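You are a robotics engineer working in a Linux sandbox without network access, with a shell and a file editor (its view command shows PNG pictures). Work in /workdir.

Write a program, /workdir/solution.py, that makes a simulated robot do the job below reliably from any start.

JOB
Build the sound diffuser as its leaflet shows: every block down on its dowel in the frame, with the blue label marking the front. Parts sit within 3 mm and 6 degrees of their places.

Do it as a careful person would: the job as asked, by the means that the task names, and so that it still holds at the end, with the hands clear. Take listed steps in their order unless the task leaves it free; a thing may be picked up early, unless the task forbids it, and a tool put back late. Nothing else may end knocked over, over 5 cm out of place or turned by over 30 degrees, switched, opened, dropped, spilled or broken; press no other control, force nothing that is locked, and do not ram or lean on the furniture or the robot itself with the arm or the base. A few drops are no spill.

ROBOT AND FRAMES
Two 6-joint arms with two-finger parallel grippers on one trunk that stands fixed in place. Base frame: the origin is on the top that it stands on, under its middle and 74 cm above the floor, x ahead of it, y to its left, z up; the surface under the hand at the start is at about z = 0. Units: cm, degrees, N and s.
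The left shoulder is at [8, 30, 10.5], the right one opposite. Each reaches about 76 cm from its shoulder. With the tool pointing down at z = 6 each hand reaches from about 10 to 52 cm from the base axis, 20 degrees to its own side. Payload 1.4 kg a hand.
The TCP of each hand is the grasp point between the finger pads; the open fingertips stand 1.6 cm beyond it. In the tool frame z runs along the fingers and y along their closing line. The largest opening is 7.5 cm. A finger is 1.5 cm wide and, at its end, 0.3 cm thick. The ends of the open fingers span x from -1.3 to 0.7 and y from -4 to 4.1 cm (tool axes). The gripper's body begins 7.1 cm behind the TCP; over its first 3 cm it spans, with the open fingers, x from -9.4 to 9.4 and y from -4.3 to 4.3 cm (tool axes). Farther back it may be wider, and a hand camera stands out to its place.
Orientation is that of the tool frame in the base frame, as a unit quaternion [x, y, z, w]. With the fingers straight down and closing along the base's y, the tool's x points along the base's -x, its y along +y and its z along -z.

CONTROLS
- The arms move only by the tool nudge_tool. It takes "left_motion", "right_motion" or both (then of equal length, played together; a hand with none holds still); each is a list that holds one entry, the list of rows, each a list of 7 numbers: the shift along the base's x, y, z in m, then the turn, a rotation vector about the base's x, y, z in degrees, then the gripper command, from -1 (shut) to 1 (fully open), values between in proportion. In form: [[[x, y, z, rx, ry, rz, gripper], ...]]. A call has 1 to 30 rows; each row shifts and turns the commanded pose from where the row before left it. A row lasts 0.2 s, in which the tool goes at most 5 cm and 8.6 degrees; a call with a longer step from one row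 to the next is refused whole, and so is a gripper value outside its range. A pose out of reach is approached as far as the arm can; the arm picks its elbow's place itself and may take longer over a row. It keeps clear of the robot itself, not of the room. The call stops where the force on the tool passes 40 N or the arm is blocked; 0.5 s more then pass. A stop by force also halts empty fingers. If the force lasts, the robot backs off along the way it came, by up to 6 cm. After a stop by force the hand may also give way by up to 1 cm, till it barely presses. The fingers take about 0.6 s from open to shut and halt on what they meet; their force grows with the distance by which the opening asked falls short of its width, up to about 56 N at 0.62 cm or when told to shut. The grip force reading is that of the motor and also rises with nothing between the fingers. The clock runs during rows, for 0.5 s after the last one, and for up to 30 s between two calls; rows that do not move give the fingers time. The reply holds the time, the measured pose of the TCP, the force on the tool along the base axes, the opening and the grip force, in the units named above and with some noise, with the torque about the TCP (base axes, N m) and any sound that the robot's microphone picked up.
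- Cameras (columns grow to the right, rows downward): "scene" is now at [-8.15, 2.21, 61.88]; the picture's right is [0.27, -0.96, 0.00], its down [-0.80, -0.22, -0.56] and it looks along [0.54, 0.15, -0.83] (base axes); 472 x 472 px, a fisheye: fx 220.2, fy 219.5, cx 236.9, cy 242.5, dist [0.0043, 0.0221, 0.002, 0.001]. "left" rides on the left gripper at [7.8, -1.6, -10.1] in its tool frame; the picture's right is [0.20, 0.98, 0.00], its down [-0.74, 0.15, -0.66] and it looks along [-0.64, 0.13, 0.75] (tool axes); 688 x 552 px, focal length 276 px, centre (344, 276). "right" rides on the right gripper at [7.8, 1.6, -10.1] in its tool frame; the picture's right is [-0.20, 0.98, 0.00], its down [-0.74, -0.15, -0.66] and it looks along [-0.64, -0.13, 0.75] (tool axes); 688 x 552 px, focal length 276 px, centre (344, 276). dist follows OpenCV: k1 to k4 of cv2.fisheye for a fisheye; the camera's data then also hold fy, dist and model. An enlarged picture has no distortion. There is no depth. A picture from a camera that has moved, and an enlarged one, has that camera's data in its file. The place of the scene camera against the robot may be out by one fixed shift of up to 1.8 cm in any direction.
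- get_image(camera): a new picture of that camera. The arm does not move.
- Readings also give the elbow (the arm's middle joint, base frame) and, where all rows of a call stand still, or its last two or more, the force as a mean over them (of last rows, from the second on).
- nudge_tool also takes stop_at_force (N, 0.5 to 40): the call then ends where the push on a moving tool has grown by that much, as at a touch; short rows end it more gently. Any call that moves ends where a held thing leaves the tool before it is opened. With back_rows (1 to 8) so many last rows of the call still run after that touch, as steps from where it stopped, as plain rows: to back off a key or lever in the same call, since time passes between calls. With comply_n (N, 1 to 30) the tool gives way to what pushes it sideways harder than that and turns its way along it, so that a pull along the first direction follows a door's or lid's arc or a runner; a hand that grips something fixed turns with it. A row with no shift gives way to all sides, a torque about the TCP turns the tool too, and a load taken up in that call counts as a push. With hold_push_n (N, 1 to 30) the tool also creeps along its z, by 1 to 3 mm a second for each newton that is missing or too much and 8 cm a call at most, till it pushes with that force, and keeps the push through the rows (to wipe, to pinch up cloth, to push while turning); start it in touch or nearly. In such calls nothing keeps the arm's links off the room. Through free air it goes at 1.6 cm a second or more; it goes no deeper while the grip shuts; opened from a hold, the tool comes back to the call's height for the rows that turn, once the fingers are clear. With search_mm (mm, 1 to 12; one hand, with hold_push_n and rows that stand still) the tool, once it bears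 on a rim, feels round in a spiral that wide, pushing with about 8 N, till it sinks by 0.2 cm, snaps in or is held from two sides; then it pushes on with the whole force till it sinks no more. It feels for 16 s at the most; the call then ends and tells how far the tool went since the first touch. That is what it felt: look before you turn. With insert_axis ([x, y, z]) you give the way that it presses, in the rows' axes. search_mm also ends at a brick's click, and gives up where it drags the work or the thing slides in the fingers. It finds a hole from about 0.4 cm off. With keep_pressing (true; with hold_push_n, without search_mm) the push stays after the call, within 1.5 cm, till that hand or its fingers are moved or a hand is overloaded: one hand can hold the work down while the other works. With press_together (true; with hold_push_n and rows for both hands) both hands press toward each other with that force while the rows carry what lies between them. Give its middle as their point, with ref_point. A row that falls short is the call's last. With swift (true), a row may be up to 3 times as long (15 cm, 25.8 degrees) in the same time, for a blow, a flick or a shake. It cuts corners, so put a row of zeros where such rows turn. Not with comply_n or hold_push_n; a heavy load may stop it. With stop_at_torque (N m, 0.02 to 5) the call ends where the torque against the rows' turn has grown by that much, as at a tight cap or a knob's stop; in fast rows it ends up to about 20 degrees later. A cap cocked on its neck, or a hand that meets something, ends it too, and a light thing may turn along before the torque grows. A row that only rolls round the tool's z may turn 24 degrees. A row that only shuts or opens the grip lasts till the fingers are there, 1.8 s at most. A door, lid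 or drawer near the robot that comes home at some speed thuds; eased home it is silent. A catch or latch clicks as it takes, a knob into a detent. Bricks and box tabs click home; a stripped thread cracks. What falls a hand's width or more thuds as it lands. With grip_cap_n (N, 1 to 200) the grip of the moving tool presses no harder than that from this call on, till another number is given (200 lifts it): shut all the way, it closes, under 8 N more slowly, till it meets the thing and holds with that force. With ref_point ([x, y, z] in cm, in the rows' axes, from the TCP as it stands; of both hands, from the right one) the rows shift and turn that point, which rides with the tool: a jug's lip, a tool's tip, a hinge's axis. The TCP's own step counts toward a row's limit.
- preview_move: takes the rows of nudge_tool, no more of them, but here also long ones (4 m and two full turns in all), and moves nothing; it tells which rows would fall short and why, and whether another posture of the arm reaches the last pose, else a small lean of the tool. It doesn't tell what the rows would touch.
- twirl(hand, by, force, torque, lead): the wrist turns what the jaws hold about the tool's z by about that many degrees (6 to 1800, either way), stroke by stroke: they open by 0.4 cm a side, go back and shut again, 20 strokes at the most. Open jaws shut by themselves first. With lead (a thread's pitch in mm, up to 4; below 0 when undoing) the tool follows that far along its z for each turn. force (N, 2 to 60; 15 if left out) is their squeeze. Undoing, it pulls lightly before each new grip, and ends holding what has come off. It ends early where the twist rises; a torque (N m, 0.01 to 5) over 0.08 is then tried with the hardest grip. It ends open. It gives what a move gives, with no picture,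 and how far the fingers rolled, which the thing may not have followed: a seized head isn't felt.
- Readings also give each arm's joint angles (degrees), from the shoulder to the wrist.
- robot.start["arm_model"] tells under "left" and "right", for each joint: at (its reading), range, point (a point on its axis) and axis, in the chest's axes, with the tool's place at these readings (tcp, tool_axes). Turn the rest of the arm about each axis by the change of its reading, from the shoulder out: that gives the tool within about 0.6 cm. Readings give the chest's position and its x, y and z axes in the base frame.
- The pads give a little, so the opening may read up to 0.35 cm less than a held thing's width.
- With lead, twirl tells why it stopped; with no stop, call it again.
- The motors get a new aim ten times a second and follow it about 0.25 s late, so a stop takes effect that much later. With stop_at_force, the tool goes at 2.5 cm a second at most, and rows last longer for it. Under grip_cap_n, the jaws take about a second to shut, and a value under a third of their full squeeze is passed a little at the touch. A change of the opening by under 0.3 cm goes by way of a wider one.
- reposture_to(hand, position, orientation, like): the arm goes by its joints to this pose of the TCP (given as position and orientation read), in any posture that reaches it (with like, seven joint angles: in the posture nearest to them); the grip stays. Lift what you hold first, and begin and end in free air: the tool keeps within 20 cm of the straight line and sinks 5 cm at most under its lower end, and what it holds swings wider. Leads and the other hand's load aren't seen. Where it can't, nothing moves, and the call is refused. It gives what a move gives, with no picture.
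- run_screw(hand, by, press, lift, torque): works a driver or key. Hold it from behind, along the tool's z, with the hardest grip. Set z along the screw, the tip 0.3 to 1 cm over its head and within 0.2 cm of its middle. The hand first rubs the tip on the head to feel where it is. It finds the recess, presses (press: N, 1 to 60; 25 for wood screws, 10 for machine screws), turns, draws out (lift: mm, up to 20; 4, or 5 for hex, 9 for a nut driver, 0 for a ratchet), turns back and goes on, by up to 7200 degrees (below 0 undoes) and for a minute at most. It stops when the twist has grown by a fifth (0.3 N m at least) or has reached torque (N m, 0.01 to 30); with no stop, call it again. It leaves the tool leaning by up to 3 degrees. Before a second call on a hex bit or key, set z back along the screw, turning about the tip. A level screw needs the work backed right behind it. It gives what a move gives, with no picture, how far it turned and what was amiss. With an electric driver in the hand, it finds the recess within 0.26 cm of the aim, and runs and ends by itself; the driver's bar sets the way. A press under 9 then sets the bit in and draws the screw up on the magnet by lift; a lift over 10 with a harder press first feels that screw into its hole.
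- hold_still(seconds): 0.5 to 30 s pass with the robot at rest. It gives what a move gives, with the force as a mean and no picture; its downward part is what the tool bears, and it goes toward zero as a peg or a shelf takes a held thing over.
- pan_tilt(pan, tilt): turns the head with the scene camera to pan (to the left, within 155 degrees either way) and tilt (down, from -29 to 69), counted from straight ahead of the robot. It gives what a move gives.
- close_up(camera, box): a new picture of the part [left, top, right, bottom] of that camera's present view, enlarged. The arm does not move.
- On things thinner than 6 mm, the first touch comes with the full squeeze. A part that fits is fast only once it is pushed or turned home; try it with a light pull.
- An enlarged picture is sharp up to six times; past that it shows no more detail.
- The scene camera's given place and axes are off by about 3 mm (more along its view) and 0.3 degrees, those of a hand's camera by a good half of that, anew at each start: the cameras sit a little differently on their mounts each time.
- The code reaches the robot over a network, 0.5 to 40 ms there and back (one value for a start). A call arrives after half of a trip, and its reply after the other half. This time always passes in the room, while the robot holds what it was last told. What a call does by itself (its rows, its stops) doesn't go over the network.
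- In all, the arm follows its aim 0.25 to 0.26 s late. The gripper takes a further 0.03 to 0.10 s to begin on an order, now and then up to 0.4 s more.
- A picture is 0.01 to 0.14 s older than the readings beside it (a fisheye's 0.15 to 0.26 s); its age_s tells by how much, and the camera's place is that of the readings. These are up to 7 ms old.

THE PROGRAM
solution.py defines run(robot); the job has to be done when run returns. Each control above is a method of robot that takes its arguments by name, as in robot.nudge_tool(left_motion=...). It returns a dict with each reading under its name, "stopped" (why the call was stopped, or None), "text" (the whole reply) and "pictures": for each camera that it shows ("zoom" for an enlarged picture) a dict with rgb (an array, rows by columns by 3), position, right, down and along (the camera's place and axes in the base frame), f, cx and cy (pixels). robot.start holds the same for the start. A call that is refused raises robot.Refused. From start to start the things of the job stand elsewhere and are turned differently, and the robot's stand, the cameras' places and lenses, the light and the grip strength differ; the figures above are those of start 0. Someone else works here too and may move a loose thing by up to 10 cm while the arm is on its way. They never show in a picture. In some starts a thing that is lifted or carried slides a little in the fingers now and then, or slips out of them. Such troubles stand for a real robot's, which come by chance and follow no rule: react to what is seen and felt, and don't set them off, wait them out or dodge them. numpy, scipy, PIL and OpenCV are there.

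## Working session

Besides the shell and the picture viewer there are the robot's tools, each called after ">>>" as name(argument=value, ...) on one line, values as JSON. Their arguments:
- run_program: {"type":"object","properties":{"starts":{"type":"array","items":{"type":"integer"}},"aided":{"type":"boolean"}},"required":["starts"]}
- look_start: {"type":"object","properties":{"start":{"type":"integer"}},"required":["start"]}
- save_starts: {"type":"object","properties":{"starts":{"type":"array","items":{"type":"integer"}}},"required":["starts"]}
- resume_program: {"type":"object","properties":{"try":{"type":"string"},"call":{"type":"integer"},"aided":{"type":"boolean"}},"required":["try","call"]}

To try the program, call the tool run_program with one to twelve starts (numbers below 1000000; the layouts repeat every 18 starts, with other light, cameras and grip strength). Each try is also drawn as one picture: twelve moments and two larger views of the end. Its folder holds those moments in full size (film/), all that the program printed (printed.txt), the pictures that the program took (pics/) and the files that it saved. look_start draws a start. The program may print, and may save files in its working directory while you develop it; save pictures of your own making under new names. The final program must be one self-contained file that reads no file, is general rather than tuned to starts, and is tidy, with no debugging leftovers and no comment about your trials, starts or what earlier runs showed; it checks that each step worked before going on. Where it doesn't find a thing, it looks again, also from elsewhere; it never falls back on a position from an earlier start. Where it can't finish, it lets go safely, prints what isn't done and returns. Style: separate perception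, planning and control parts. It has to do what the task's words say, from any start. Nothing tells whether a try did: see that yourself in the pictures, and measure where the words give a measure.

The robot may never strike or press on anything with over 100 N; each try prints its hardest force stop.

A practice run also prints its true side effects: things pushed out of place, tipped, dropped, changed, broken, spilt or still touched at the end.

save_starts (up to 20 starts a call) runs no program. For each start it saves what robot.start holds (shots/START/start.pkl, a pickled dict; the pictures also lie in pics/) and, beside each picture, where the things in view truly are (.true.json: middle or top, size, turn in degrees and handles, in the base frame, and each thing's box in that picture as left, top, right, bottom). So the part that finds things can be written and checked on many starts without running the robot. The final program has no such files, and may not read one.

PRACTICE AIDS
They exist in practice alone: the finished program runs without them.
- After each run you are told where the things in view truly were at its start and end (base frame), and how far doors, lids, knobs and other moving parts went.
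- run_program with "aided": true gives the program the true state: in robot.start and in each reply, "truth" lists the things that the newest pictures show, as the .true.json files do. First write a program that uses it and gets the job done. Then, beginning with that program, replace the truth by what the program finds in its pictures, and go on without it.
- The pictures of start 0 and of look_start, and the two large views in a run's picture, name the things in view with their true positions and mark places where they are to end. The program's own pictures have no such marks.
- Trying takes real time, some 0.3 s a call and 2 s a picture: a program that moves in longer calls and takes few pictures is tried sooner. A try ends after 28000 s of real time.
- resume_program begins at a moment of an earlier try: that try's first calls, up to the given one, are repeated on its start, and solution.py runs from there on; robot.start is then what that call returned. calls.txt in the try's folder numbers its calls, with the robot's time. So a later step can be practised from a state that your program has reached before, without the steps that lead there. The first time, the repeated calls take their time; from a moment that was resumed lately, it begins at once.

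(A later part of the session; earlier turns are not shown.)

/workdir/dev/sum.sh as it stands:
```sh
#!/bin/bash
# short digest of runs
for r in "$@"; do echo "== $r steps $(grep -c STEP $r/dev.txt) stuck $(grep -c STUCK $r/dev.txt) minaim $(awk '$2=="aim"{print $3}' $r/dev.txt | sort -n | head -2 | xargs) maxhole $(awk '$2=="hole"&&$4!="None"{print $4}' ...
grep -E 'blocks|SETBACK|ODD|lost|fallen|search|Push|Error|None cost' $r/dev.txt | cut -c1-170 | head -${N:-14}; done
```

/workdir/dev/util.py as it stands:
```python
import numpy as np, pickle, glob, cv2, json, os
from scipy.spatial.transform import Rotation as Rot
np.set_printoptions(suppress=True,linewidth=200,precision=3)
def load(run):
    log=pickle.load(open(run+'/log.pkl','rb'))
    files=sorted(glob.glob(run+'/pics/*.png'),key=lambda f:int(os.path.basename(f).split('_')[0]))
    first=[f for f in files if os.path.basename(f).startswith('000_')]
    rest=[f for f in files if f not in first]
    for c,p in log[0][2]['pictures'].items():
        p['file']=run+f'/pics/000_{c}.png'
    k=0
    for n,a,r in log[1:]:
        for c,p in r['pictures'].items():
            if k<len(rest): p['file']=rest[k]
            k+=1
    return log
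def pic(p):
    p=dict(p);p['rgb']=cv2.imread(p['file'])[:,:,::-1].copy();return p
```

```bash
cd /workdir; N=30 dev/sum.sh runs/016_start12 runs/016_start2; tail -25 runs/016_start2/dev.txt | cut -c1-220; cat dev/t_see.py
```

```text
== runs/016_start12 steps 4 stuck 0 minaim 0.87 0.88 maxhole -0.0 0.1 266 real time 547 cpu 74
22 blocks 19 [43.22  7.74] -89.0467193884477 [0.71 0.72 0.75]
45 hand search [0]
47 hand search [0]
52 hand search [0]
54 hand search [0]
57 hand search [0]
59 hand search [0]
62 hand search [0]
65 hand search [0]
240 fallen [(0, [35.4, 8.8, 4.5], 53, 0.33, 0.29), (0, [38.3, -0.0, 3.8], 5, 0.1, 0.68), (0, [43.3, 0.1, 6.4], 79, -0.07, 0.83)]
240 fallen [(0, [38.3, 0.0, 3.8], 5, 0.15, 0.68), (0, [39.4, 0.1, 4.5], 39, 0.08, 0.8), (0, [39.7, -0.5, 4.3], 86, -0.0, 0.77)]
242 fallen []
242 hand search [0]
245 fallen []
245 hand search [0]
249 fallen [(0, [14.4, 36.4, 1.5], 0, 0.48, 0.0), (0, [14.4, 36.7, 1.4], 0, 0.42, 0.0)]
249 hand search [0]
252 fallen []
252 hand search [0]
255 fallen [(0, [44.1, 16.7, 4.6], 106, -0.17, 0.91)]
255 hand search [0]
259 fallen [(0, [34.6, 8.2, 5.1], 97, -0.0, 0.62), (0, [41.9, 5.3, 6.8], 65, -0.11, 0.79), (0, [39.6, 7.3, 3.8], 85, -0.18, 0.8)]
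259 hand search [0]
263 fallen [(0, [38.3, 7.4, 4.4], 58, -0.18, 0.81), (0, [37.9, 7.8, 4.6], 58, -0.19, 0.82), (0, [38.5, 7.6, 4.2], 75, -0.21, 0.82)]
263 hand search [0]
265 fallen []
265 hand search [0]
== runs/016_start2 steps 21 stuck 3 minaim 0.67 0.73 maxhole 0.3 0.5 1002 real time 1533 cpu 114
22 blocks 20 [36.26  9.18] -95.58176872855296 [0.68 0.71 0.72]
194 STEP Move right cream [ 18.75 -20.74   1.39] 0 None cost 2.3 tilt 0 z 2.1
419 STEP Move right orange [ 47.7 -10.    2.4] 0 None cost 4.0 tilt 8 z 4.1
682 STEP Move left red [14.58 31.63  3.39] 0 None cost 6.4 tilt 24 z 6.9
947 fallen []
947 fallen []
949 fallen []
949 hand search [0]
953 fallen []
953 hand search [0]
955 fallen []
955 hand search [0]
957 fallen [(0, [28.2, -44.8, 1.4], 0, 0.22, 0.0), (0, [25.7, -43.8, 1.4], 0, 0.16, 0.0)]
957 hand search [0]
959 fallen []
959 hand search [0]
961 fallen []
961 hand search [0]
964 fallen []
964 hand search [0]
967 fallen []
967 hand search [0]
976 fallen []
976 fallen [(0, [58.2, -9.3, 9.7], 53, 0.56, 0.0)]
978 fallen []
978 hand search [0]
981 fallen []
981 hand search [0]
983 fallen []
983 hand search [0]
964 fallen []
964 hand search [0]
967 fallen []
967 hand search [0]
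970 frame 0.82 [0.   0.   0.01]
970 seat (1, 3) 0.41 [ 0.11 -2.74]
976 fallen []
976 fallen [(0, [58.2, -9.3, 9.7], 53, 0.56, 0.0)]
978 fallen []
978 hand search [0]
981 fallen []
981 hand search [0]
983 fallen []
983 hand search [0]
987 fallen []
987 hand search [0]
991 fallen []
991 hand search [0]
993 fallen []
993 hand search [0]
996 fallen []
996 hand search [0]
1000 fallen []
1000 hand search [0]
1002 real time 1533 cpu 114
import sys,time;sys.path.insert(0,'dev')
from util import load,pic
from lib import *
np.set_printoptions(suppress=True,precision=2,linewidth=200)
def draw(v,w):
    im=v.rgb[:,:,::-1].copy();im[v.usable==0]//=2;im[v.usable==0]+=np.uint8([80,0,0])
    for b in w.boxes()+[w.leaflet.box]:
        for e in v.project(b.corners()[BOX_EDGES]):cv2.line(im,tuple(e[0].round().astype(int)),tuple(e[1].round().astype(int)),(0,255,0))
    for m,col in((w.room.to_clutter==0,(255,0,255)),(w.room.to_edge==.5,(0,0,255))):
        for u in v.project(np.c_[GRID[m],np.zeros(m.sum())]):cv2.circle(im,tuple(u.astype(int)),1,col)
    return im
def world_of(run,verbose=False):
    log=load(run);S=log[0][2];t0=time.time()
    k=max(i for i,e in enumerate(log[:30]) if e[0]=='pan_tilt')
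    p=stitch([pic(r['pictures']['zoom']) for n,_,r in itertools.takewhile(lambda e:e[0]=='close_up',log[k+2:])][:8]);v=View(p,camera_pose(p),colour_gain(p['rgb']))
    arms=[ArmModel(S,h) for h in('left','right')];AB=sum([a.boxes(a.parked) for a in arms],[])
    w=World(np.array([a.base for a in arms]));F=find_frame(v,w);w.frame=flat_pose(*F[:2,3],0,yaw_of(F));v.pose=w.frame@inverse(F)@v.pose
    for b in AB:v.paint(v.usable,b.corners(),0)
    w.leaflet=find_leaflet(v);w.room=Room(v,w.bases,[])
    find_standing_blocks(v,w)
    R=read_leaflet(v,w.leaflet,w.loose_boxes());w.pattern=pattern_from(R)
    w.room=Room(v,w.bases,w.boxes()+[w.leaflet.box])
    if not verbose:return w,S
    print(run,'/'.join(''.join('corb?'[R.get((i,j),4)] for i in range(5)) for j in(3,2,1,0)),R.get('label below'),w.leaflet.box.half[0].round(1),len(w.loose),np.sort([b.q for b in w.loose])[:3],round(time.time()-t0))
    return cv2.resize(draw(v,w),(720,520),interpolation=cv2.INTER_AREA)
if __name__=='__main__':
    ims=[world_of(r,True) for r in sys.argv[1:]];ims+=[0*ims[0]]*(len(ims)%2)
    cv2.imwrite('v/a.png',np.vstack([np.hstack(ims[i:i+2]) for i in range(0,len(ims),2)]))
def state_of(run,call=10**6):
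    log=load(run);S=log[0][2];s=[e[2]['state'] for e in log[:call+1] if 'state' in e[2]][-1]
    arms=[ArmModel(S,h) for h in('left','right')];w=World(np.array([a.base for a in arms]),s['frame'],s['pattern'],Leaflet(*s['leaflet'][:2],Box(*s['leaflet'][2:])))
    for a,e in zip(arms,s['errors']):a.errors=e
    w.room=Room.__new__(Room);w.room.__dict__=s['room'];w.loose=[Block(*b) for b in s['loose']]
    for c in s['seated']:w.fill(c)
    return Planner(w,arms),s['kind'],log
def view_of(log,i):
    r=log[i][2];f=r['fits'][0];return View(pic(list(r['pictures'].values())[0]),f['cam'],f['gain'])
```

```bash
cd /workdir; grep -h -E ' seat ' runs/016_start2/dev.txt | tail -20; echo; grep -E ' seat ' runs/01[3-6]_*/dev.txt | awk '{print $1,$3,$4,$5,$6,$7,$8,$9}' | sort -k4 -n | head -60; cat dev/harness.py; cat dev/show.py; cat dev/util.py
```

```text
940 seat (1, 3) 0.38 [ 0.1  -2.78]
970 seat (1, 3) 0.41 [ 0.11 -2.74]

runs/016_start35/dev.txt:979 (2, 2) 0.0 [0.03 0.29]  
runs/015_start12/dev.txt:233 (0, 0) 0.31 [-0.82 -0.38]  
runs/015_start12/dev.txt:283 (4, 2) 0.31 [0.09 0.46]  
runs/015_start12/dev.txt:903 (0, 0) 0.31 [-0.8 -0.04]  
runs/015_start12/dev.txt:965 (0, 0) 0.31 [-0.79 -0.55]  
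runs/015_start12/dev.txt:515 (0, 0) 0.32 [-0.83 -0.38]  
runs/015_start12/dev.txt:1063 (0, 0) 0.34 [-0.81 -0.34]  
runs/015_start12/dev.txt:1309 (0, 0) 0.35 [-0.78 -0.31]  
runs/015_start12/dev.txt:531 (0, 0) 0.35 [-0.79 0.24]  
runs/016_start2/dev.txt:940 (1, 3) 0.38 [ 0.1 -2.78] 
runs/014_start35/dev.txt:255 (0, 0) 0.41 [-0.1 -0. ] 
runs/016_start2/dev.txt:970 (1, 3) 0.41 [ 0.11 -2.74] 
runs/015_start15/dev.txt:907 (1, 3) 0.42 [ 0.02 -1.39] 
runs/015_start15/dev.txt:680 (3, 1) 0.45 [-0.06 2.59]  
runs/014_start20/dev.txt:989 (1, 3) 0.47 [0. 0.58]  
runs/016_start35/dev.txt:979 (1, 3) 0.49 [0.07 1.11]  
runs/014_start29/dev.txt:607 (3, 1) 0.5 [ 0.13 -2.86] 
runs/015_start15/dev.txt:733 (3, 1) 0.5 [-0.05 0.55]  
runs/015_start1/dev.txt:842 (1, 3) 0.53 [0.01 0.77]  
runs/015_start1/dev.txt:846 (1, 3) 0.53 [0.01 0.82]  
runs/015_start16/dev.txt:860 (1, 3) 0.53 [-0.02 0.51]  
runs/013_start18/dev.txt:814 (2, 0) 0.55 [-0.04 0.38]  
runs/013_start18/dev.txt:860 (2, 0) 0.55 [-0.04 0.43]  
runs/013_start18/dev.txt:917 (2, 0) 0.55 [-0.04 0.48]  
runs/013_start18/dev.txt:968 (2, 0) 0.55 [-0.04 0.51]  
runs/014_start20/dev.txt:1043 (2, 0) 0.55 [-0.04 0.54]  
runs/014_start20/dev.txt:1094 (2, 0) 0.55 [-0.04 0.58]  
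runs/014_start20/dev.txt:933 (2, 0) 0.55 [-0.05 0.62]  
runs/014_start20/dev.txt:989 (2, 0) 0.55 [-0.05 0.59]  
runs/014_start21/dev.txt:823 (4, 2) 0.55 [-0.06 0.47]  
runs/014_start21/dev.txt:871 (4, 2) 0.55 [-0.06 0.4 ] 
runs/014_start21/dev.txt:921 (4, 2) 0.55 [-0.06 0.4 ] 
runs/014_start21/dev.txt:979 (4, 2) 0.55 [-0.06 0.36]  
runs/015_start1/dev.txt:791 (2, 0) 0.55 [-0.03 0.47]  
runs/015_start1/dev.txt:842 (2, 0) 0.55 [-0.02 0.46]  
runs/015_start1/dev.txt:846 (2, 0) 0.55 [-0.02 0.41]  
runs/015_start10/dev.txt:1051 (1, 3) 0.55 [0. 0.54]  
runs/015_start10/dev.txt:990 (1, 1) 0.55 [-0.01 0.29]  
runs/015_start4/dev.txt:994 (2, 0) 0.55 [-0.05 0.86]  
runs/014_start29/dev.txt:607 (2, 0) 0.57 [-0.75 3.35]  
runs/015_start9/dev.txt:278 (3, 1) 0.68 [-0.02 3.31]  
runs/015_start9/dev.txt:243 (3, 1) 0.7 [-0.02 3.49]  
runs/016_start35/dev.txt:979 (2, 1) 0.7 [0.04 3.03]  
runs/014_start29/dev.txt:638 (3, 1) 0.71 [ 0.05 -3.73] 
runs/015_start14/dev.txt:1029 (3, 1) 0.71 [-0.03 -3.08]  
runs/015_start14/dev.txt:1165 (3, 1) 0.71 [-0.03 -3.16]  
runs/015_start14/dev.txt:1335 (3, 1) 0.71 [-0.03 -3.06]  
runs/015_start14/dev.txt:1624 (3, 1) 0.71 [-0.03 -3.07]  
runs/015_start14/dev.txt:230 (3, 1) 0.71 [-0.03 -3.01]  
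runs/015_start14/dev.txt:366 (3, 1) 0.71 [-0.03 -3.16]  
runs/015_start14/dev.txt:417 (3, 1) 0.71 [-0.03 -3.15]  
runs/015_start14/dev.txt:502 (3, 1) 0.71 [-0.03 -3.14]  
runs/015_start14/dev.txt:536 (3, 1) 0.71 [-0.03 -3.15]  
runs/015_start14/dev.txt:587 (3, 1) 0.71 [-0.03 -3.06]  
runs/015_start14/dev.txt:672 (3, 1) 0.71 [-0.03 -3.13]  
runs/015_start14/dev.txt:791 (3, 1) 0.71 [-0.03 -3.15]  
runs/015_start14/dev.txt:893 (3, 1) 0.71 [-0.03 -3.06]  
runs/015_start14/dev.txt:927 (3, 1) 0.71 [-0.03 -3.08]  
runs/015_start14/dev.txt:978 (3, 1) 0.71 [-0.03 -3.15]  
runs/015_start9/dev.txt:148 (3, 1) 0.71 [-0.02 3.23]  

import pickle, time, traceback
np.set_printoptions(suppress=True,precision=2,linewidth=200)
class Log:
    def __init__(s,robot):
        s.r=robot;s.start=robot.start;s.Refused=robot.Refused;s.log=[('start',{},s.strip(robot.start))]
    def strip(s,r):
        d=dict(r);d['pictures']={c:{k:v for k,v in p.items() if k!='rgb'} for c,p in r.get('pictures',{}).items()};d['fits']=[];return d
    def __getattr__(s,n):
        def f(**k):
            r=getattr(s.r,n)(**k); s.log.append((n,k,s.strip(r)))
            odd={a:b for a,b in r.items() if not(a.startswith(('left_','right_','chest','head')) or 'allow' in a or 'so far' in a or a in('t','text','pictures','truth','taken','zoom')) and b is not None}
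            if odd and n!='close_up':dev('ODD',odd)
            return r
        return f
    def save(s): pickle.dump(s.log,open('log.pkl','wb'))
LOG=None;DEVF=None
def dev(*a):
    print(len(LOG.log)-1,*a,file=DEVF,flush=True)
_fit_pose=fit_pose
def fit_pose(view,shape,guess,spread,blockers=(),pivot=None,search=True):
    f=_fit_pose(view,shape,guess,spread,blockers,pivot,search)
    if LOG:LOG.log[-1][2]['fits'].append(dict(cam=view.pose,boxes=[(b.pose,b.half) for b in shape.boxes],guess=guess,pose=f.pose,support=f.support,count=f.count,spread=spread,pivot=pivot,gain=view.gain,blockers=[(b.pose,b.half) for b in blockers] if view.size[0]==688 else []))
    return f
_next=Planner.next_step
def _ns(s,kind):
    w=s.world
    if LOG:LOG.log[-1][2]['state']=dict(kind=kind,frame=w.frame,pattern=w.pattern,seated=list(w.seated),loose=[(b.kind,b.pose,b.ends_known) for b in w.loose],errors=[a.errors for a in s.arms],room=w.room.__dict__,leaflet=(w.leaflet.panel,w.leaflet.scale,w.leaflet.box.pose,w.leaflet.box.half))
    return _next(s,kind)
Planner.next_step=_ns
def harness(main):
    def run(robot):
        global LOG,DEVF
        LOG=Log(robot);DEVF=open('dev.txt','w');t0=time.time()
        try:main(LOG)
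        except Exception:dev(traceback.format_exc());print('CRASH',traceback.format_exc()[-300:])
        finally:LOG.save();dev('real time',round(time.time()-t0),'cpu',round(time.process_time()))
    return run
# show.py run cols scale [-n] call... : pictures of these calls with the fits drawn
import sys;sys.path.insert(0,'dev')
from util import *
from lib import *
run,cols,sc=sys.argv[1],int(sys.argv[2]),float(sys.argv[3]);log=load(run);ims=[];plain='-n' in sys.argv
for i in map(int,[a for a in sys.argv[4:] if a!='-n']):
    while not log[i][2]['pictures']:i-=1
    r=log[i][2];p=pic(list(r['pictures'].values())[0]);im=cv2.resize(p['rgb'][:,:,::-1],None,fx=sc,fy=sc,interpolation=cv2.INTER_CUBIC if sc>1 else cv2.INTER_AREA)
    im=(255*(im/255)**.8).astype(np.uint8)
    for f in ([] if plain else r['fits']):
        v=View(p,f['cam'],np.ones(3));B=[Box(f['pose']@a,b) for a,b in f['boxes']]
        X=Shape.of(sum([rounded_edges(b) for b in B],[]),B).points;ok=v.sees(X,B,-.01)&v.sees(X,[Box(*b) for b in f['blockers']])
        for u in v.project(X[ok]):cv2.circle(im,tuple(((u+.5)*sc-.5).round().astype(int)),1,(0,255,0) if len(B)>1 else (255,0,255),-1)
    cv2.putText(im,str(i),(3,14),0,.5,(0,255,255));ims.append(im)
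H=max(i.shape[0] for i in ims);W=max(i.shape[1] for i in ims);o=np.zeros(((len(ims)+cols-1)//cols*H,cols*W,3),np.uint8)
for k,i in enumerate(ims):o[k//cols*H:k//cols*H+i.shape[0],k%cols*W:k%cols*W+i.shape[1]]=i
cv2.imwrite('v/a.png',o)
import numpy as np, pickle, glob, cv2, json, os
from scipy.spatial.transform import Rotation as Rot
np.set_printoptions(suppress=True,linewidth=200,precision=3)
def load(run):
    log=pickle.load(open(run+'/log.pkl','rb'))
    files=sorted(glob.glob(run+'/pics/*.png'),key=lambda f:int(os.path.basename(f).split('_')[0]))
    first=[f for f in files if os.path.basename(f).startswith('000_')]
    rest=[f for f in files if f not in first]
    for c,p in log[0][2]['pictures'].items():
        p['file']=run+f'/pics/000_{c}.png'
    k=0
    for n,a,r in log[1:]:
        for c,p in r['pictures'].items():
            if k<len(rest): p['file']=rest[k]
            k+=1
    return log
def pic(p):
    p=dict(p);p['rgb']=cv2.imread(p['file'])[:,:,::-1].copy();return p
```

```bash
cd /workdir; python3 dev/show.py runs/016_start12 4 0.55 45 47 52 54 57 59 62 65 242 245 249 252; cat src/b_kit.py
```

```text
# ======================================================================================
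# Model of the kit. The frame's own axes: x along its rows, y from the label to the back.
# ======================================================================================

CREAM, ORANGE, RED, BLACK, GREEN, BLUE, WHITE, OTHER = range(8)
KINDS = (CREAM, ORANGE, RED, BLACK)     # in the order of the leaflet's steps
NAMES = ("cream", "orange", "red", "black")
HEIGHTS = (2.8, 4.8, 6.8, 8.8)
WIDTH, ROUNDING = 3.8, 0.1
COLUMNS, ROWS, PITCH = 5, 4, 3.85
CELLS = list(itertools.product(range(COLUMNS), range(ROWS)))
OUTER, INNER = np.array([11.075, 9.55]), np.array([9.675, 7.75])
FLOOR, RIM, DOWEL_TOP, DOWEL_RADIUS = 1.2, 2.2, 2.5, 0.39
LABEL, LABEL_HALF = np.array([0, -(OUTER[1] + INNER[1]) / 2, RIM]), 3.5
EDGE_SPACING = 0.25
SEARCH_RADIUS = 60.0    # no block is looked for farther than this from the frame


def cell_centre(cell):
    return (np.array(cell) - [(COLUMNS - 1) / 2, (ROWS - 1) / 2]) * PITCH


def seat(cell, kind):
    """Pose in the frame of a block that is down on its dowel."""
    return flat_pose(*cell_centre(cell), FLOOR + HEIGHTS[kind] / 2)


def block_box(kind, where):
    return Box(where, np.array([WIDTH, WIDTH, HEIGHTS[kind]]) / 2)


def frame_boxes():
    middle, thick = (OUTER + INNER) / 2, (OUTER - INNER) / 2
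    boxes = [Box(flat_pose(0, 0, FLOOR / 2), np.r_[OUTER, FLOOR / 2])]
    for side in (-1, 1):
        boxes.append(Box(flat_pose(side * middle[0], 0, RIM / 2), np.array([thick[0], OUTER[1], RIM / 2])))
        boxes.append(Box(flat_pose(0, side * middle[1], RIM / 2), np.array([OUTER[0], thick[1], RIM / 2])))
    return boxes


@dataclass
class Shape:
    """Points on the edges of a thing, and its solid parts."""
    points: np.ndarray
    tangents: np.ndarray
    faces: np.ndarray       # normals of the two faces that meet in a rounded edge; zeros for a sharp one
    boxes: list

    @staticmethod
    def of(edges, boxes):
        samples = []
        for a, b, faces in edges:
            count = max(1, round(length(b - a) / EDGE_SPACING) - 1)
            samples.append((np.linspace(a, b, count + 2)[1:-1], [unit(b - a)] * count, [faces] * count))
        return Shape(*(np.concatenate(part) for part in zip(*samples)), boxes)

    def seen_from(self, eye):
        """Where the edge points appear to an eye (in the shape's axes), and which of them it sees."""
        visible = np.ones(len(self.points), bool)
        for box in self.boxes:
            visible[visible] = ~box.hides(eye, self.points[visible])
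        facing = (self.faces * (eye - self.points)[:, None]).sum(axis=2, keepdims=True)
        shares = np.where((facing > 0).all(axis=1, keepdims=True), 1, np.abs(facing[:, ::-1]))
        return self.points + ROUNDING * (unit((self.faces * shares).sum(axis=1)) - self.faces.sum(axis=1)), visible


def rounded_edges(box):
    sides = CORNER_SIGNS[BOX_EDGES].mean(axis=1)
    return [(a, b, (box.pose[:3, :3] * side).T[side != 0]) for (a, b), side in zip(box.corners()[BOX_EDGES], sides)]


def ring_edges(outline, height):
    ring = np.c_[outline, np.full(len(outline), height)]
    return [(a, b, np.zeros((2, 3))) for a, b in zip(ring, np.roll(ring, 1, axis=0))]


@lru_cache(maxsize=None)
def block_shape(kind):
    box = block_box(kind, np.eye(4))
    return Shape.of(rounded_edges(box), [box])


def frame_shape(seated):
    """The frame with the blocks (a box for each filled cell) that sit in it."""
    edges = []
    for half, height in ((OUTER, RIM), (INNER, RIM), (INNER, FLOOR)):
        edges += ring_edges(half * SQUARE_CORNERS, height)
    angles = np.radians(np.arange(0, 360, 30))
    circle = DOWEL_RADIUS * np.c_[np.cos(angles), np.sin(angles)]
    for cell in CELLS:
        edges += rounded_edges(seated[cell]) if cell in seated else ring_edges(cell_centre(cell) + circle,
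                                                                              DOWEL_TOP - 0.12)
    return Shape.of(edges, frame_boxes() + list(seated.values()))


@dataclass(eq=False)
class Block:
    """A block's z axis runs from the end with the hole to the other end."""
    kind: int
    pose: np.ndarray
    ends_known: bool = True     # False while the hole might as well be at the other end

    @property
    def box(self):
        return block_box(self.kind, self.pose)

    @property
    def middle(self):
        return self.pose[:3, 3]

    @property
    def upright(self):
        return lean_of(self.pose) < 12

    @property
    def on_table(self):
        """Whether it rests on the table with one of its faces."""
        return np.sort(self.box.corners()[:, 2])[3] < 0.6

    def is_at(self, where):
        return length(where[:3, 3] - self.middle) < 0.8

    def settled(self):
        """The block flat on the table with the face that is lowest."""
        axis = self.pose[:3, np.abs(self.pose[2, :3]).argmax()]
        tip = np.cross(axis * np.sign(axis[2]), [0, 0, 1])
        rotation = turn(unit(tip) * np.degrees(np.arcsin(length(tip)))) @ self.pose[:3, :3]
        return replace(self, pose=pose(rotation, [*self.middle[:2], np.abs(rotation[2]) @ self.box.half]))

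    def reversed(self):
        return replace(self, pose=self.pose @ pose(turn([180, 0, 0])))


@dataclass
class Leaflet:
    panel: np.ndarray       # pose of its drawing of the diffuser from above
    scale: float            # of that drawing
    box: Box


@dataclass
class World:
    """What is known of the table."""
    bases: np.ndarray                               # of the arms
    frame: np.ndarray = None
    pattern: dict = None                            # cell: kind of block
    leaflet: Leaflet = None
    room: "Room" = None
    loose: list = field(default_factory=list)
    seated: dict = field(default_factory=dict)      # cell: box in the frame's axes

    def assembly(self):
        return [Box(self.frame @ box.pose, box.half) for box in frame_boxes() + list(self.seated.values())]

    def dowels(self):
        return [Box(self.frame @ flat_pose(*cell_centre(cell)), np.array([0.33, 0.33, DOWEL_TOP]))
                for cell in CELLS if cell not in self.seated]

    def boxes(self, without=None):
        """The frame and the blocks in it and around it, but for the given one."""
        return [box for box in self.assembly() + self.loose_boxes() if not without or not without.is_at(box.pose)]

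    def seated_blocks(self):
        return [Block(self.pattern[cell], self.frame @ box.pose) for cell, box in self.seated.items()]

    def loose_boxes(self):
        return [block.box for block in self.loose]

    def remove(self, block):
        self.loose = [other for other in self.loose if not block.is_at(other.pose)]
        self.seated = {cell: box for cell, box in self.seated.items() if not block.is_at(self.frame @ box.pose)}

    def on_frame(self, block):
        return bool((np.abs(apply(inverse(self.frame), block.box.surface())[:, :2]) < INNER + 0.8).all(axis=1).any())

    def in_work_area(self, points):
        return ((self.room.distances(points)[0] > 1.5) & (self.leaflet.box.distance(points) > 0.5) & (points[:, 0] > 0)
                & (np.linalg.norm(points - self.frame[:3, 3], axis=1) < SEARCH_RADIUS))

    def has_room_for(self, block):
        return block.box.gap(self.boxes()) > -0.4 and all(
            length(block.middle - box.pose[:3, 3]) > 2 for box in self.boxes()[len(frame_boxes()):])

    def fill(self, cell):
        self.seated[cell] = block_box(self.pattern[cell], seat(cell, self.pattern[cell]))

    def open_cells(self, kind):
        return [cell for cell in CELLS if self.pattern[cell] == kind and cell not in self.seated]

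    def missing(self, kind):
        kinds = [self.pattern[cell] for cell in self.seated] + [block.kind for block in self.loose]
        return len(CELLS) // len(KINDS) - kinds.count(kind)

    def lacking(self):
        """The kind of each block whose place isn't known."""
        return [kind for kind in KINDS for _ in range(self.missing(kind))]
```

View /workdir/v/a.png

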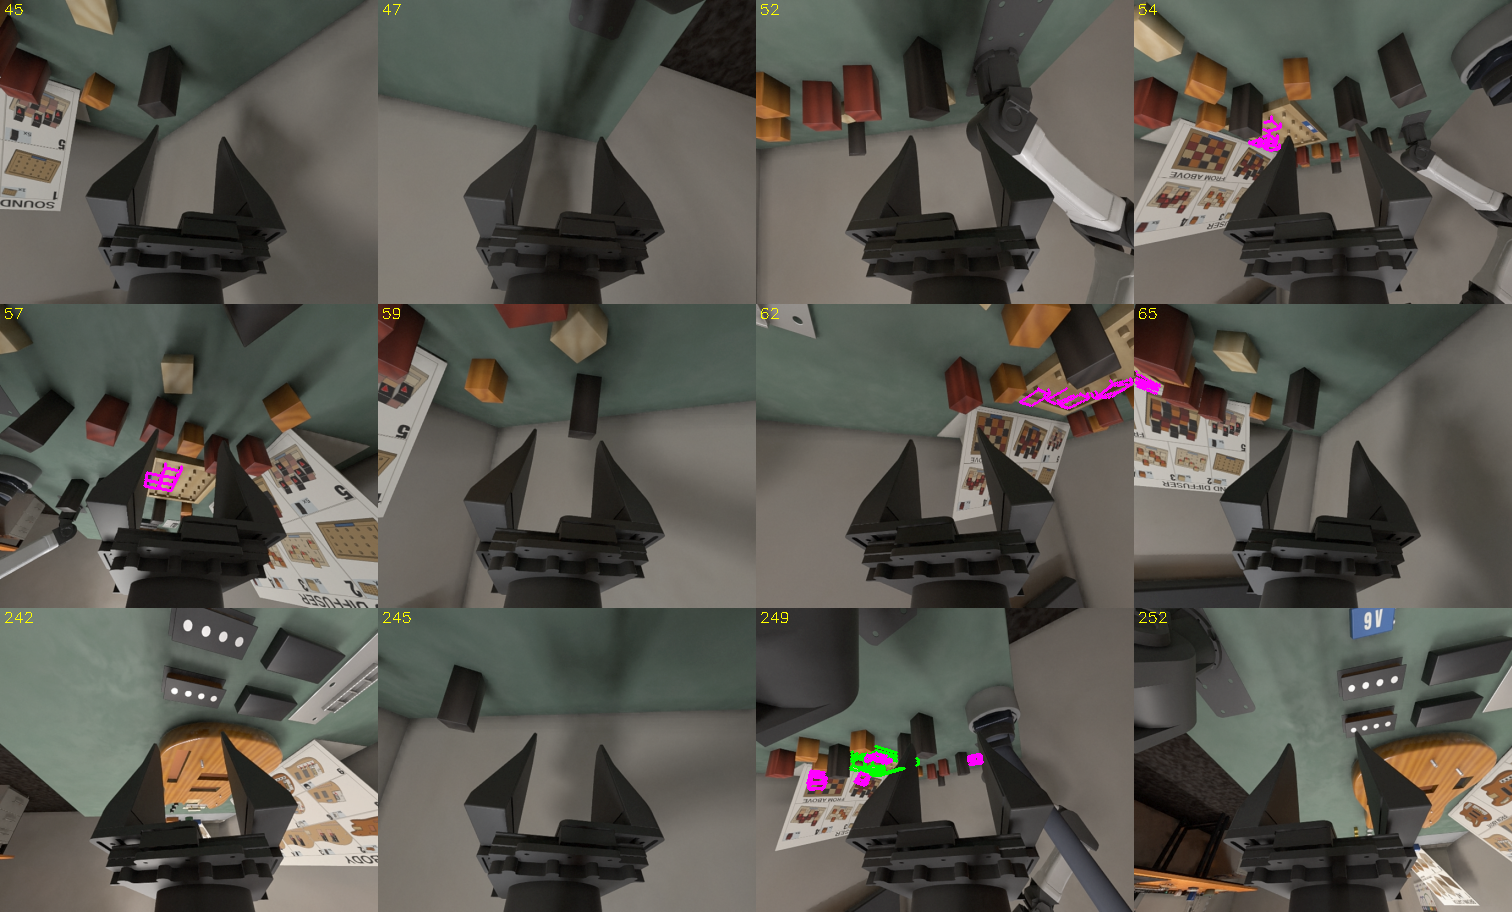

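```bash
cd /workdir; cat src/e_plan.py
```

```text
# ======================================================================================
# Planning
# ======================================================================================

PAD = np.array([0.05, 0.0, 0.8])    # middle of the part of the pads that holds a block
DEPTHS = (1.5, 1.0, 0.65)           # how far below the block's top that point may grip
TILTS = range(-15, 50, 5)
OPENINGS = (6.0, 5.0)               # of the fingers on their way to a block
RELEASE_OPENING = 4.7
APPROACH = 4.5                      # height of the hand above its grasp when it takes aim
RISE = 2.6                          # the part of that way which is straight down
HOVER = 1.6                         # height of a carried block above its neighbours when it takes aim
SIDESTEP, SLACK = 0.16, 0.04        # how far it shuns an edge, with and without room on the other side
PUSH_LENGTHS = (2.5, 5.0)
ELBOW_ROOM = 20.0                   # within this distance one block may hinder the gripping of another
MIN_MARGIN = 3.0                    # to the ends of the joints' ranges
EASY = 9.0                          # the highest cost of a move into the frame for which no detour is sought
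MAST = Box(flat_pose(-1, 0, 32), np.array([4.5, 4.5, 32.0]))
SIDES = np.array([[0.0, 1, 0], [-1, 0, 0], [0, -1, 0], [1, 0, 0]])


def grasp_pose(box, closing, tilt, depth, start=np.zeros(3)):
    """The tool's pose, in the box's axes, that grips it across one of its axes, above the start point."""
    up = box.pose[2, :3]
    up = unit(up - closing * (up @ closing))
    rotation = np.c_[np.cross(closing, up), closing, up] @ turn([0, -tilt, 0]) @ TOOL_DOWN
    point = start + up * (np.min((box.half - start * np.sign(up)) / (np.abs(up) + 1e-6)) - depth)
    return pose(rotation, point - rotation @ PAD)


def as_gripped(where):
    """A block's pose in the tool's axes after the shutting fingers have squared and centred it."""
    across = where[:3, np.abs(where[1, :3]).argmax()]
    return moved(where, [0, -where[1, 3], 0], np.degrees(np.cross(across * np.sign(across[1]), [0, 1, 0])))


def edges_around(world, cell):
    """The heights of the edges that a block passes on its way down into a cell, the highest first.

    With each comes the offset from the cell's middle at which the block best keeps clear of the edges there.
    """
    towards = {DOWEL_TOP: []}
    for other, box in world.seated.items():
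        step = np.subtract(other, cell)
        if np.abs(step).max() == 1:
            towards.setdefault(round(box.pose[2, 3] + box.half[2], 2), []).append(step / np.abs(step).sum() ** 2)
    edges, low, high = [], np.full(2, -SIDESTEP), np.full(2, SIDESTEP)
    for height in sorted(towards, reverse=True):
        steps = np.array(towards[height] + [[0, 0]])
        edges.append((height, np.clip(-2 * SIDESTEP * (steps.max(axis=0) + steps.min(axis=0)), low, high)))
        low, high = np.where(steps.min(axis=0) == -1, -SLACK, low), np.where(steps.max(axis=0) == 1, SLACK, high)
    return edges


def hover_rise(world, cell):
    """How far above its seat a block is held while the hand takes aim."""
    return edges_around(world, cell)[0][0] + HOVER - FLOOR


@dataclass
class Move:
    """One block taken up and put down by one hand; into a cell, or else onto the table."""
    arm: ArmModel
    block: Block
    grasp: np.ndarray               # the tool in the block's axes
    opening: float
    cost: float
    target: np.ndarray = None       # the block's pose at the end
    cell: tuple = None


@dataclass
class Push:
    """A block that can't be gripped where it is, slid along by the shut fingers."""
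    arm: ArmModel
    block: Block
    start: np.ndarray               # poses of the tool
    end: np.ndarray
    target: np.ndarray              # the block's pose at the end
    cost: float


def cheapest(moves):
    return min((move for move in moves if move), key=lambda move: move.cost, default=None)


class Space:
    """Tells how well an arm, with what it holds, keeps clear of a set of things."""

    def __init__(self, world, arm, boxes):
        self.arm, self.room = arm, world.room
        self.boxes = boxes + [world.leaflet.box, MAST]
        self.centres = np.array([box.pose[:3, 3] for box in self.boxes])
        self.rotations = np.array([box.pose[:3, :3] for box in self.boxes])
        self.halves = np.array([box.half for box in self.boxes])

    def to_boxes(self, points, chosen=slice(None)):
        beyond = np.abs((points - self.centres[chosen, None]) @ self.rotations[chosen]) - self.halves[chosen, None]
        return np.sqrt((np.maximum(beyond, 0) ** 2).sum(axis=2)) + np.minimum(beyond.max(axis=2), 0)

    def gap(self, spheres):
        """The least distance of the spheres from the things, the walls and the clutter; 4 at the most."""
        points, radii = spheres[:, :3], spheres[:, 3]
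        middle = points.mean(axis=0)
        near = self.to_boxes(middle[None])[:, 0] < np.max(np.linalg.norm(points - middle, axis=1) + radii) + 4
        distances = np.vstack([self.to_boxes(points, near), *self.room.distances(points)])
        return min(4.0, float(np.min(distances - radii)))

    def box_gap(self, box):
        points = box.surface()
        return self.gap(np.c_[points, np.zeros(len(points))])

    def in_sight(self, eye, points):
        """Which of the points no thing hides from an eye."""
        start = (eye - self.centres[:, None]) @ self.rotations
        rays = (points - eye) @ self.rotations + 1e-12
        a, b = (-self.halves[:, None] - start) / rays, (self.halves[:, None] - start) / rays
        enter, leave = np.minimum(a, b).max(axis=2), np.maximum(a, b).min(axis=2)
        return ~((enter < leave) & (enter < 1) & (leave > 0)).any(axis=0)

    def can_aim(self, tool, block):
        """Whether the hand's camera, on its way down to a pose, sees most of a block's upper part."""
        points = block.box.surface()
        return self.in_sight(self.arm.eye(raised(tool, RISE)), points[points[:, 2] > block.middle[2]]).mean() > 0.55

    def clearance(self, tool, opening, load=None):
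        joints = self.arm.joints(tool)
        if joints is None:
            return -9.0
        hand = self.arm.spheres(tool, opening)
        _, _, end, motor, _ = self.arm.skeleton(joints)
        spheres = np.vstack([hand, [[*motor, 5.0], [*end, 5.5]]])
        gaps = [self.gap(spheres), 3 * np.min(spheres[:, 2] - spheres[:, 3]), 3 * self.arm.own_gap(joints, hand)]
        if load is not None:
            box = Box(tool @ load.pose, load.half)
            gaps += [self.box_gap(box) - 0.3, box.corners()[:, 2].min(), box.gap([self.arm.pedestal()])]
        return float(min(gaps))

    def strain(self, tool, opening, rise=RISE):
        """The cost of working at a pose and straight above it; None if that can't be done."""
        margin = self.arm.margin(raised(tool, rise))
        if margin >= MIN_MARGIN:
            margin = min(margin, self.arm.margin(raised(tool, -0.5)))
        if margin < MIN_MARGIN:
            return None
        gap = self.clearance(tool, opening)
        if gap >= 0:
            gap = min(gap, self.clearance(raised(tool, rise), opening))
        if gap < 0:
            return None
        hidden = 1 - self.in_sight(self.arm.eye(tool), apply(tool, PAD) + [0, 0, 1] + CORNER_SIGNS * [1.4, 1.4, 0.7])
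        return 8 / margin + 0.6 / (gap + 0.15) + 2.5 * hidden.mean()

    def lifted(self, tool, height):
        """A pose above this one, leaning outward and shifted as little as the arm's reach allows."""
        offset = (tool[:3, 3] - self.arm.base) * [1, 1, 0]
        out = unit(offset)
        shift = out * np.interp(length(offset), [12, 20, 40], [0.15, 0, -0.05])
        for lean in range(0, 65, 3):
            above = moved(raised(tool, max(0, height - tool[2, 3])), lean * shift, lean * np.cross(out, [0, 0, 1]))
            if self.arm.margin(above) >= MIN_MARGIN:
                return above
        return tool

    def path(self, start, goal, opening, load=None):
        """Poses that lead from start to goal, no higher than it takes to keep clear; None if none do."""
        ends = np.array([start[:3, 3], goal[:3, 3]])
        at_ends = np.array([self.clearance(tool, opening, load) for tool in (start, goal)])
        best, best_slack = None, -0.8
        for height in (14, 17, 20, 23, 27, 32, 11, 0) if load is None else (0, 8, 11, 14, 17, 20, 23, 27, 32):
            stops = [self.arm.joints(t) for t in (start, self.lifted(start, height), self.lifted(goal, height), goal)]
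            if min(self.arm.kinematics.margin(stop) for stop in stops[2:]) < -2 or stops[0] is None:
                continue
            poses = [self.arm.tool(joints) for a, b in zip(stops, stops[1:])
                     for joints in np.linspace(a, b, int(np.abs(b - a).max() / 2) + 2)[1:]]
            slack = np.inf
            for tool in poses:
                wanted = min(1.5, *(at_ends - 0.2 + 0.1 * np.linalg.norm((ends - tool[:3, 3])[:, :2], axis=1)))
                slack = min(slack, self.clearance(tool, opening, load) - wanted)
                if slack < best_slack:
                    break
            if slack >= 0:
                return poses
            if slack > best_slack:
                best, best_slack = poses, slack
        return best


class Planner:
    """Chooses which hand takes which block to where, and how it grips."""

    def __init__(self, world, arms, setbacks=()):
        self.world, self.arms = world, arms
        self.setbacks = list(setbacks)      # (arm, tool pose) where a step went wrong

    def space(self, arm, without=None):
        others = [box for other in self.arms if other is not arm for box in other.boxes(other.parked)]
        return Space(self.world, arm, self.world.boxes(without) + others)

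    def without(self, block):
        """A planner for the table as it is once this block has been taken up."""
        world = replace(self.world)
        world.remove(block)
        return Planner(world, self.arms, self.setbacks)

    def cost(self, space, tool, opening, rise=RISE):
        strain = space.strain(tool, opening, rise)
        if strain is None:
            return None
        return strain + sum(3.0 for arm, other in self.setbacks if arm is space.arm and alike(tool, other, 2, 20))

    def next_step(self, kind):
        """What to do next for the blocks of one kind, after clearing the frame of strays; None if nothing helps."""
        strays = [block for block in self.world.loose if self.world.on_frame(block)]
        blocks = strays or [block for block in self.world.loose if block.kind == kind]
        fittings = {arm: self.fittings(arm, kind) for arm in self.arms if not strays}
        move = cheapest(move for block in blocks if block.upright for move in self.direct_moves(block, fittings))
        if move and move.cost < EASY:
            return move
        worth = move.cost - 2 if move else np.inf
        step = next(filter(None, (self.relay(block, fittings, worth) for block in blocks)), None)
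        if move or (step and step.cost < 7) or not blocks:
            return step or move
        awkward = [block for block in blocks if not self.is_handy(block)]
        step = self.move_aside([other for block in awkward for other in self.hindrances(block)], blocks, ELBOW_ROOM) or step
        if not step or step.cost > 15:
            step = cheapest([step] + [self.push(block) for block in awkward])
        return (step or self.move_aside(self.world.loose, blocks, ELBOW_ROOM)
                or self.move_aside(self.world.seated_blocks(), blocks, 2 * PITCH))

    def is_handy(self, block):
        return block.upright and any(move.cost < 5 for arm in self.arms for move in self.picks(arm, block))

    def hindrances(self, block):
        """The neighbours without any one of which a block would be handy."""
        return [other for other in self.world.loose if other is not block
                and length(other.middle - block.middle) < ELBOW_ROOM and self.without(other).is_handy(block)]

    # ---- from the table into the frame ----

    def pick(self, space, block, grasp, depth):
        """The start of a move, with the better opening of the fingers; None if this grasp can't be made."""
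        for opening in OPENINGS:
            cost = self.cost(space, block.pose @ grasp, opening)
            if cost is not None and space.can_aim(block.pose @ grasp, block):
                return Move(space.arm, block, grasp, opening, cost + 0.5 * (OPENINGS[0] - opening) + DEPTHS[0] - depth)
        return None

    def fitting_cost(self, space, tool, cell):
        return self.cost(space, tool, RELEASE_OPENING, hover_rise(self.world, cell))

    def fittings(self, arm, kind):
        """For each tilt and depth of the grip, the best way (cost, cell, tool pose) to put a block into the frame."""
        space, best = self.space(arm), {}
        for cell, tilt, side in itertools.product(self.world.open_cells(kind), TILTS, SIDES):
            for depth in DEPTHS[::-1]:
                tool = self.world.frame @ seat(cell, kind) @ grasp_pose(block_box(kind, np.eye(4)), side, tilt, depth)
                cost = self.fitting_cost(space, tool, cell)
                if cost is None:
                    break
                cost += ((tilt - 10) / 20) ** 2
                if cost < best.get((tilt, depth), [np.inf])[0]:
                    best[tilt, depth] = (cost, cell, tool)
        return best

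    def direct_moves(self, block, fittings):
        for arm, ways in fittings.items():
            space, least = self.space(arm, block), np.inf
            for (tilt, depth), (cost, cell, tool) in sorted(ways.items(), key=lambda way: way[1][0]):
                for side in SIDES if cost + 1 < least else ():
                    move = self.pick(space, block, grasp_pose(block_box(block.kind, np.eye(4)), side, tilt, depth), depth)
                    if move:
                        least = min(least, move.cost + cost)
                        yield replace(move, cost=move.cost + cost, target=tool @ inverse(move.grasp), cell=cell)

    # ---- onto a better place on the table ----

    def picks(self, arm, block):
        """All sorts of ways to take a block, however it lies; the best first."""
        space, moves = self.space(arm, block), []
        for side in (side for side in SIDES if abs(block.pose[2, :3] @ side) < 0.75):
            if abs(block.pose[2, 2]) < 0.9:
                offset, extra = np.array([0, 0, max(0.5, HEIGHTS[block.kind] / 2 - 1.4)]), 0.0
            else:
                offset, extra = np.cross(side, [0, 0, 1.1]), 1.5
            for tilt, depth, part in itertools.product(range(-48, 57, 8), DEPTHS[::2], (0, 1, -1)):
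                move = self.pick(space, block, grasp_pose(block.box, side, tilt, depth, part * offset), depth)
                moves += [replace(move, cost=move.cost + extra * abs(part))] if move else []
        return sorted(moves, key=lambda move: move.cost)

    def free_spots(self, arm, near):
        """Places on the table in easy reach with room around them, the roomiest and nearest first."""
        points = np.c_[GRID[::4, ::4].reshape(-1, 2), np.ones(GRID[::4, ::4, 0].size)]
        points = points[(points[:, 0] > 8) & (np.abs(np.linalg.norm(points - arm.base, axis=1) - 31) < 14)]
        room = np.vstack([self.space(arm).to_boxes(points), *self.world.room.distances(points)]).min(axis=0)
        spots = []
        for index in np.argsort(0.1 * np.linalg.norm(points - near, axis=1) - np.minimum(room, 8)):
            if room[index] > 4.2 and len(spots) < 10 and all(length(points[index, :2] - s) > 5.5 for s in spots):
                spots.append(points[index, :2])
        return spots

    def set_downs(self, picks, upright, spots):
        """Moves that stand a block up, or else lay it on its side: the best for each spot and direction."""
        if not picks:
            return []
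        arm, box, rests = picks[0].arm, picks[0].block.box, []
        for pick in picks:
            closing = pick.grasp[:3, 1]
            for angle in (0, 8, -8, 15, -15) if upright else (90, -90, 75, -75, 105, -105):
                rotation = turn(angle * closing)
                rest = pose(rotation, [0, 0, np.abs(rotation[2]) @ box.half])
                hand = arm.spheres(rest @ pick.grasp, OPENINGS[0])
                if np.min(hand[:, 2] - hand[:, 3]) > 0.1:
                    tilt = 180 - lean_of(rest @ pick.grasp)
                    rests.append((pick.cost + abs(wrap(angle, 90)) / 5 + (tilt / 45) ** 2, pick, rest))
        space, moves = self.space(arm), {}
        for cost, pick, rest in sorted(rests, key=lambda r: r[0])[:14]:
            axis = rest[:3, 0 if upright else 2]
            for (number, spot), yaw in itertools.product(enumerate(spots), range(0, 360, 30)):
                if (number, yaw) not in moves:
                    target = flat_pose(*spot, 0, yaw - np.degrees(np.arctan2(axis[1], axis[0]))) @ rest
                    more = self.cost(space, target @ pick.grasp, OPENINGS[0])
                    if more is not None and space.box_gap(Box(target, box.half)) > 1.2:
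                        moves[number, yaw] = replace(pick, cost=cost + more + 0.15 * number, target=target)
        return sorted(moves.values(), key=lambda move: move.cost)

    def table_moves(self, block, upright, near=None, spot_count=10):
        """Moves that take a block to another place on the table, the best first."""
        after, moves = self.without(block), []
        near = (block.middle + self.world.frame[:3, 3]) / 2 if near is None else near
        for arm, belief in itertools.product(self.arms, [block] if block.ends_known else [block, block.reversed()]):
            moves += after.set_downs(after.picks(arm, belief), upright, after.free_spots(arm, near)[:spot_count])
        return sorted(moves, key=lambda move: move.cost)

    def put_away(self, arm, block, tool, source):
        """The move that frees a hand of the block that it holds, best at the place where it was taken from."""
        picks = [Move(arm, block, inverse(block.pose) @ tool, OPENINGS[0], 0.0)]
        for upright, spots in itertools.product((True, False), ([source[:2]], self.free_spots(arm, source))):
            moves = self.set_downs(picks, upright, spots)
            if moves and (moves[0].cost < 5 or len(spots) > 1):
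                return moves[0]
        return None

    def onward_cost(self, block, fittings, limit):
        """The cost of a block's move into the frame, even if it stands a little off; exact only below the limit."""
        move = cheapest(self.direct_moves(block, fittings))
        if not move or move.cost >= limit:
            return np.inf
        out = unit((block.middle - move.arm.base) * [1, 1, 0])
        others = [cheapest(self.direct_moves(replace(block, pose=moved(block.pose, way * out)), fittings))
                  for way in (1.2, -1.2)]
        return max(other.cost if other else np.inf for other in [move] + others)

    def relay(self, block, fittings, worth):
        """A move after which the block goes into the frame at a lower cost than worth, or is nearer to standing."""
        if not block.upright or not fittings:
            return cheapest(self.table_moves(block, True)) or self.turn_over(block)
        after, best = self.without(block), None
        for near in (None, self.world.bases.mean(axis=0) + [18, 0, 0]):
            for move in self.table_moves(block, True, near)[::2]:
                onward = after.onward_cost(Block(block.kind, move.target).settled(), fittings, worth)
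                if onward < worth:
                    best, worth = move, onward
                    if worth < EASY - 1:
                        return best
        return best

    def turn_over(self, block):
        """A move that lays a block on its side so that it can then be stood up."""
        after, lying = self.without(block), self.table_moves(block, False)
        handy = [move for move in lying if move.target[:2, 2] @ unit(move.arm.base - move.target[:3, 3])[:2] > 0.3]
        onward = (move for move in handy[:12] if after.table_moves(Block(block.kind, move.target), True, spot_count=4))
        return next(onward, lying[0] if lying and not block.on_table else None)

    def push(self, block):
        """A push that brings a block to where it has more room and is in better reach."""
        pushes, box = [], block.box
        height = 1.0 if block.on_table else block.middle[2]
        for arm, direction, way in itertools.product(self.arms, range(0, 360, 20), PUSH_LENGTHS):
            space, along = self.space(arm, block), turn([0, 0, direction])[:, 0]
            gaps = [space.box_gap(Box(moved(box.pose, part * way * along), box.half)) for part in (0, 0.5, 1)]
            off_reach = [abs(length(block.middle + part * way * along - arm.base) - 30) for part in (0, 1)]
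            gain = off_reach[0] - off_reach[1] + min(gaps[2], 2) - min(gaps[0], 2)
            if min(gaps[1:]) < min(gaps[0] - 0.2, 0.5) or gain < 0.2:
                continue
            tip = np.r_[block.middle[:2], height] - (np.max((block.middle - box.corners()) @ along) + 1.1) * along
            heading = arm.heading_to(tip)
            for swivel, tilt, lean in itertools.product(range(-90, 91, 45), (-35, -20, 0, 20), (5, 25)):
                rotation = (turn(lean * np.cross(along, [0, 0, 1])) @ tool_pose(tip, heading, tilt)[:3, :3]
                            @ turn([0, 0, swivel]))
                start = pose(rotation, tip - rotation @ FINGER_TIP)
                hand = arm.spheres(start, 0.0)
                to_block = box.distance(hand[:, :3])
                if to_block.min() < 0.5 or hand[to_block.argmin(), 2] > height + 2:
                    continue
                end = moved(start, (way + to_block.min()) * along)
                costs = [self.cost(space, tool, 0.0) for tool in (start, end)]
                if None not in costs and space.can_aim(start, block):
                    pushes.append(Push(arm, block, start, end, moved(block.pose, way * along), 9 - gain + sum(costs) / 2))
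        return cheapest(pushes)

    def move_aside(self, others, blocks, reach):
        """A move that takes one of the others, the nearer the better, out of this reach of the blocks."""
        def distance(other):
            return min(length(block.middle - other.middle) for block in blocks)

        for other in sorted((other for other in others if other not in blocks and distance(other) < reach), key=distance):
            for move in self.table_moves(other, True):
                if distance(Block(other.kind, move.target)) > reach:
                    return move
        return None

    # ---- where to look from ----

    def frame_viewpoints(self, arm):
        """A few unlike poses from which the hand's camera sees the frame."""
        space, centre, poses = self.space(arm), self.world.frame[:3, 3], []
        heading, top = arm.heading_to(centre), max(box.corners()[:, 2].max() for box in self.world.assembly())
        for swivel, tilts in ((0, (20, 30, 40)), (50, (10, 20, 30)), (-50, (10, 20, 30)), (0, (0, 5, 10))):
            options = (tool_pose(centre + turn([0, 0, heading]) @ [-back, 0, max(height, top + 5)], heading + swivel, tilt)
                       for back in range(0, 32, 4) for height in (13, 16) for tilt in tilts)
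            poses += itertools.islice((tool for tool in options if arm.margin(tool) > 6
                                       and space.clearance(tool, OPENINGS[0]) > 3), 1)
        return poses

    def viewpoint(self, points, random):
        """The arm and pose whose camera sees most of the points from near, and which of them; None if none does."""
        best, most = None, 0.0
        for arm in self.arms:
            space = Space(self.world, arm, self.world.boxes() + [other.pedestal() for other in self.arms])
            for point in random.choice(points, 250):
                tool = tool_pose([0, 0, 0], arm.heading_to(point) + random.uniform(-115, 115), random.uniform(-35, 45))
                camera = tool @ arm.mount
                tool = moved(tool, point - apply(camera, [0, -0.35, 1] * np.full(3, random.uniform(20, 32))))
                if tool[2, 3] < 13 or arm.margin(tool) < 5 or space.clearance(tool, OPENINGS[0]) < 2.5:
                    continue
                x, y, z = apply(inverse(tool @ arm.mount), points).T
                seen = (np.abs(x) < z) & (y > -0.8 * z) & (y < -0.15 * z) & (z < 38) & space.in_sight(arm.eye(tool), points)
                if np.sum(1 / z[seen]) > most:
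                    best, most = (arm, tool, seen), np.sum(1 / z[seen])
        return best
```

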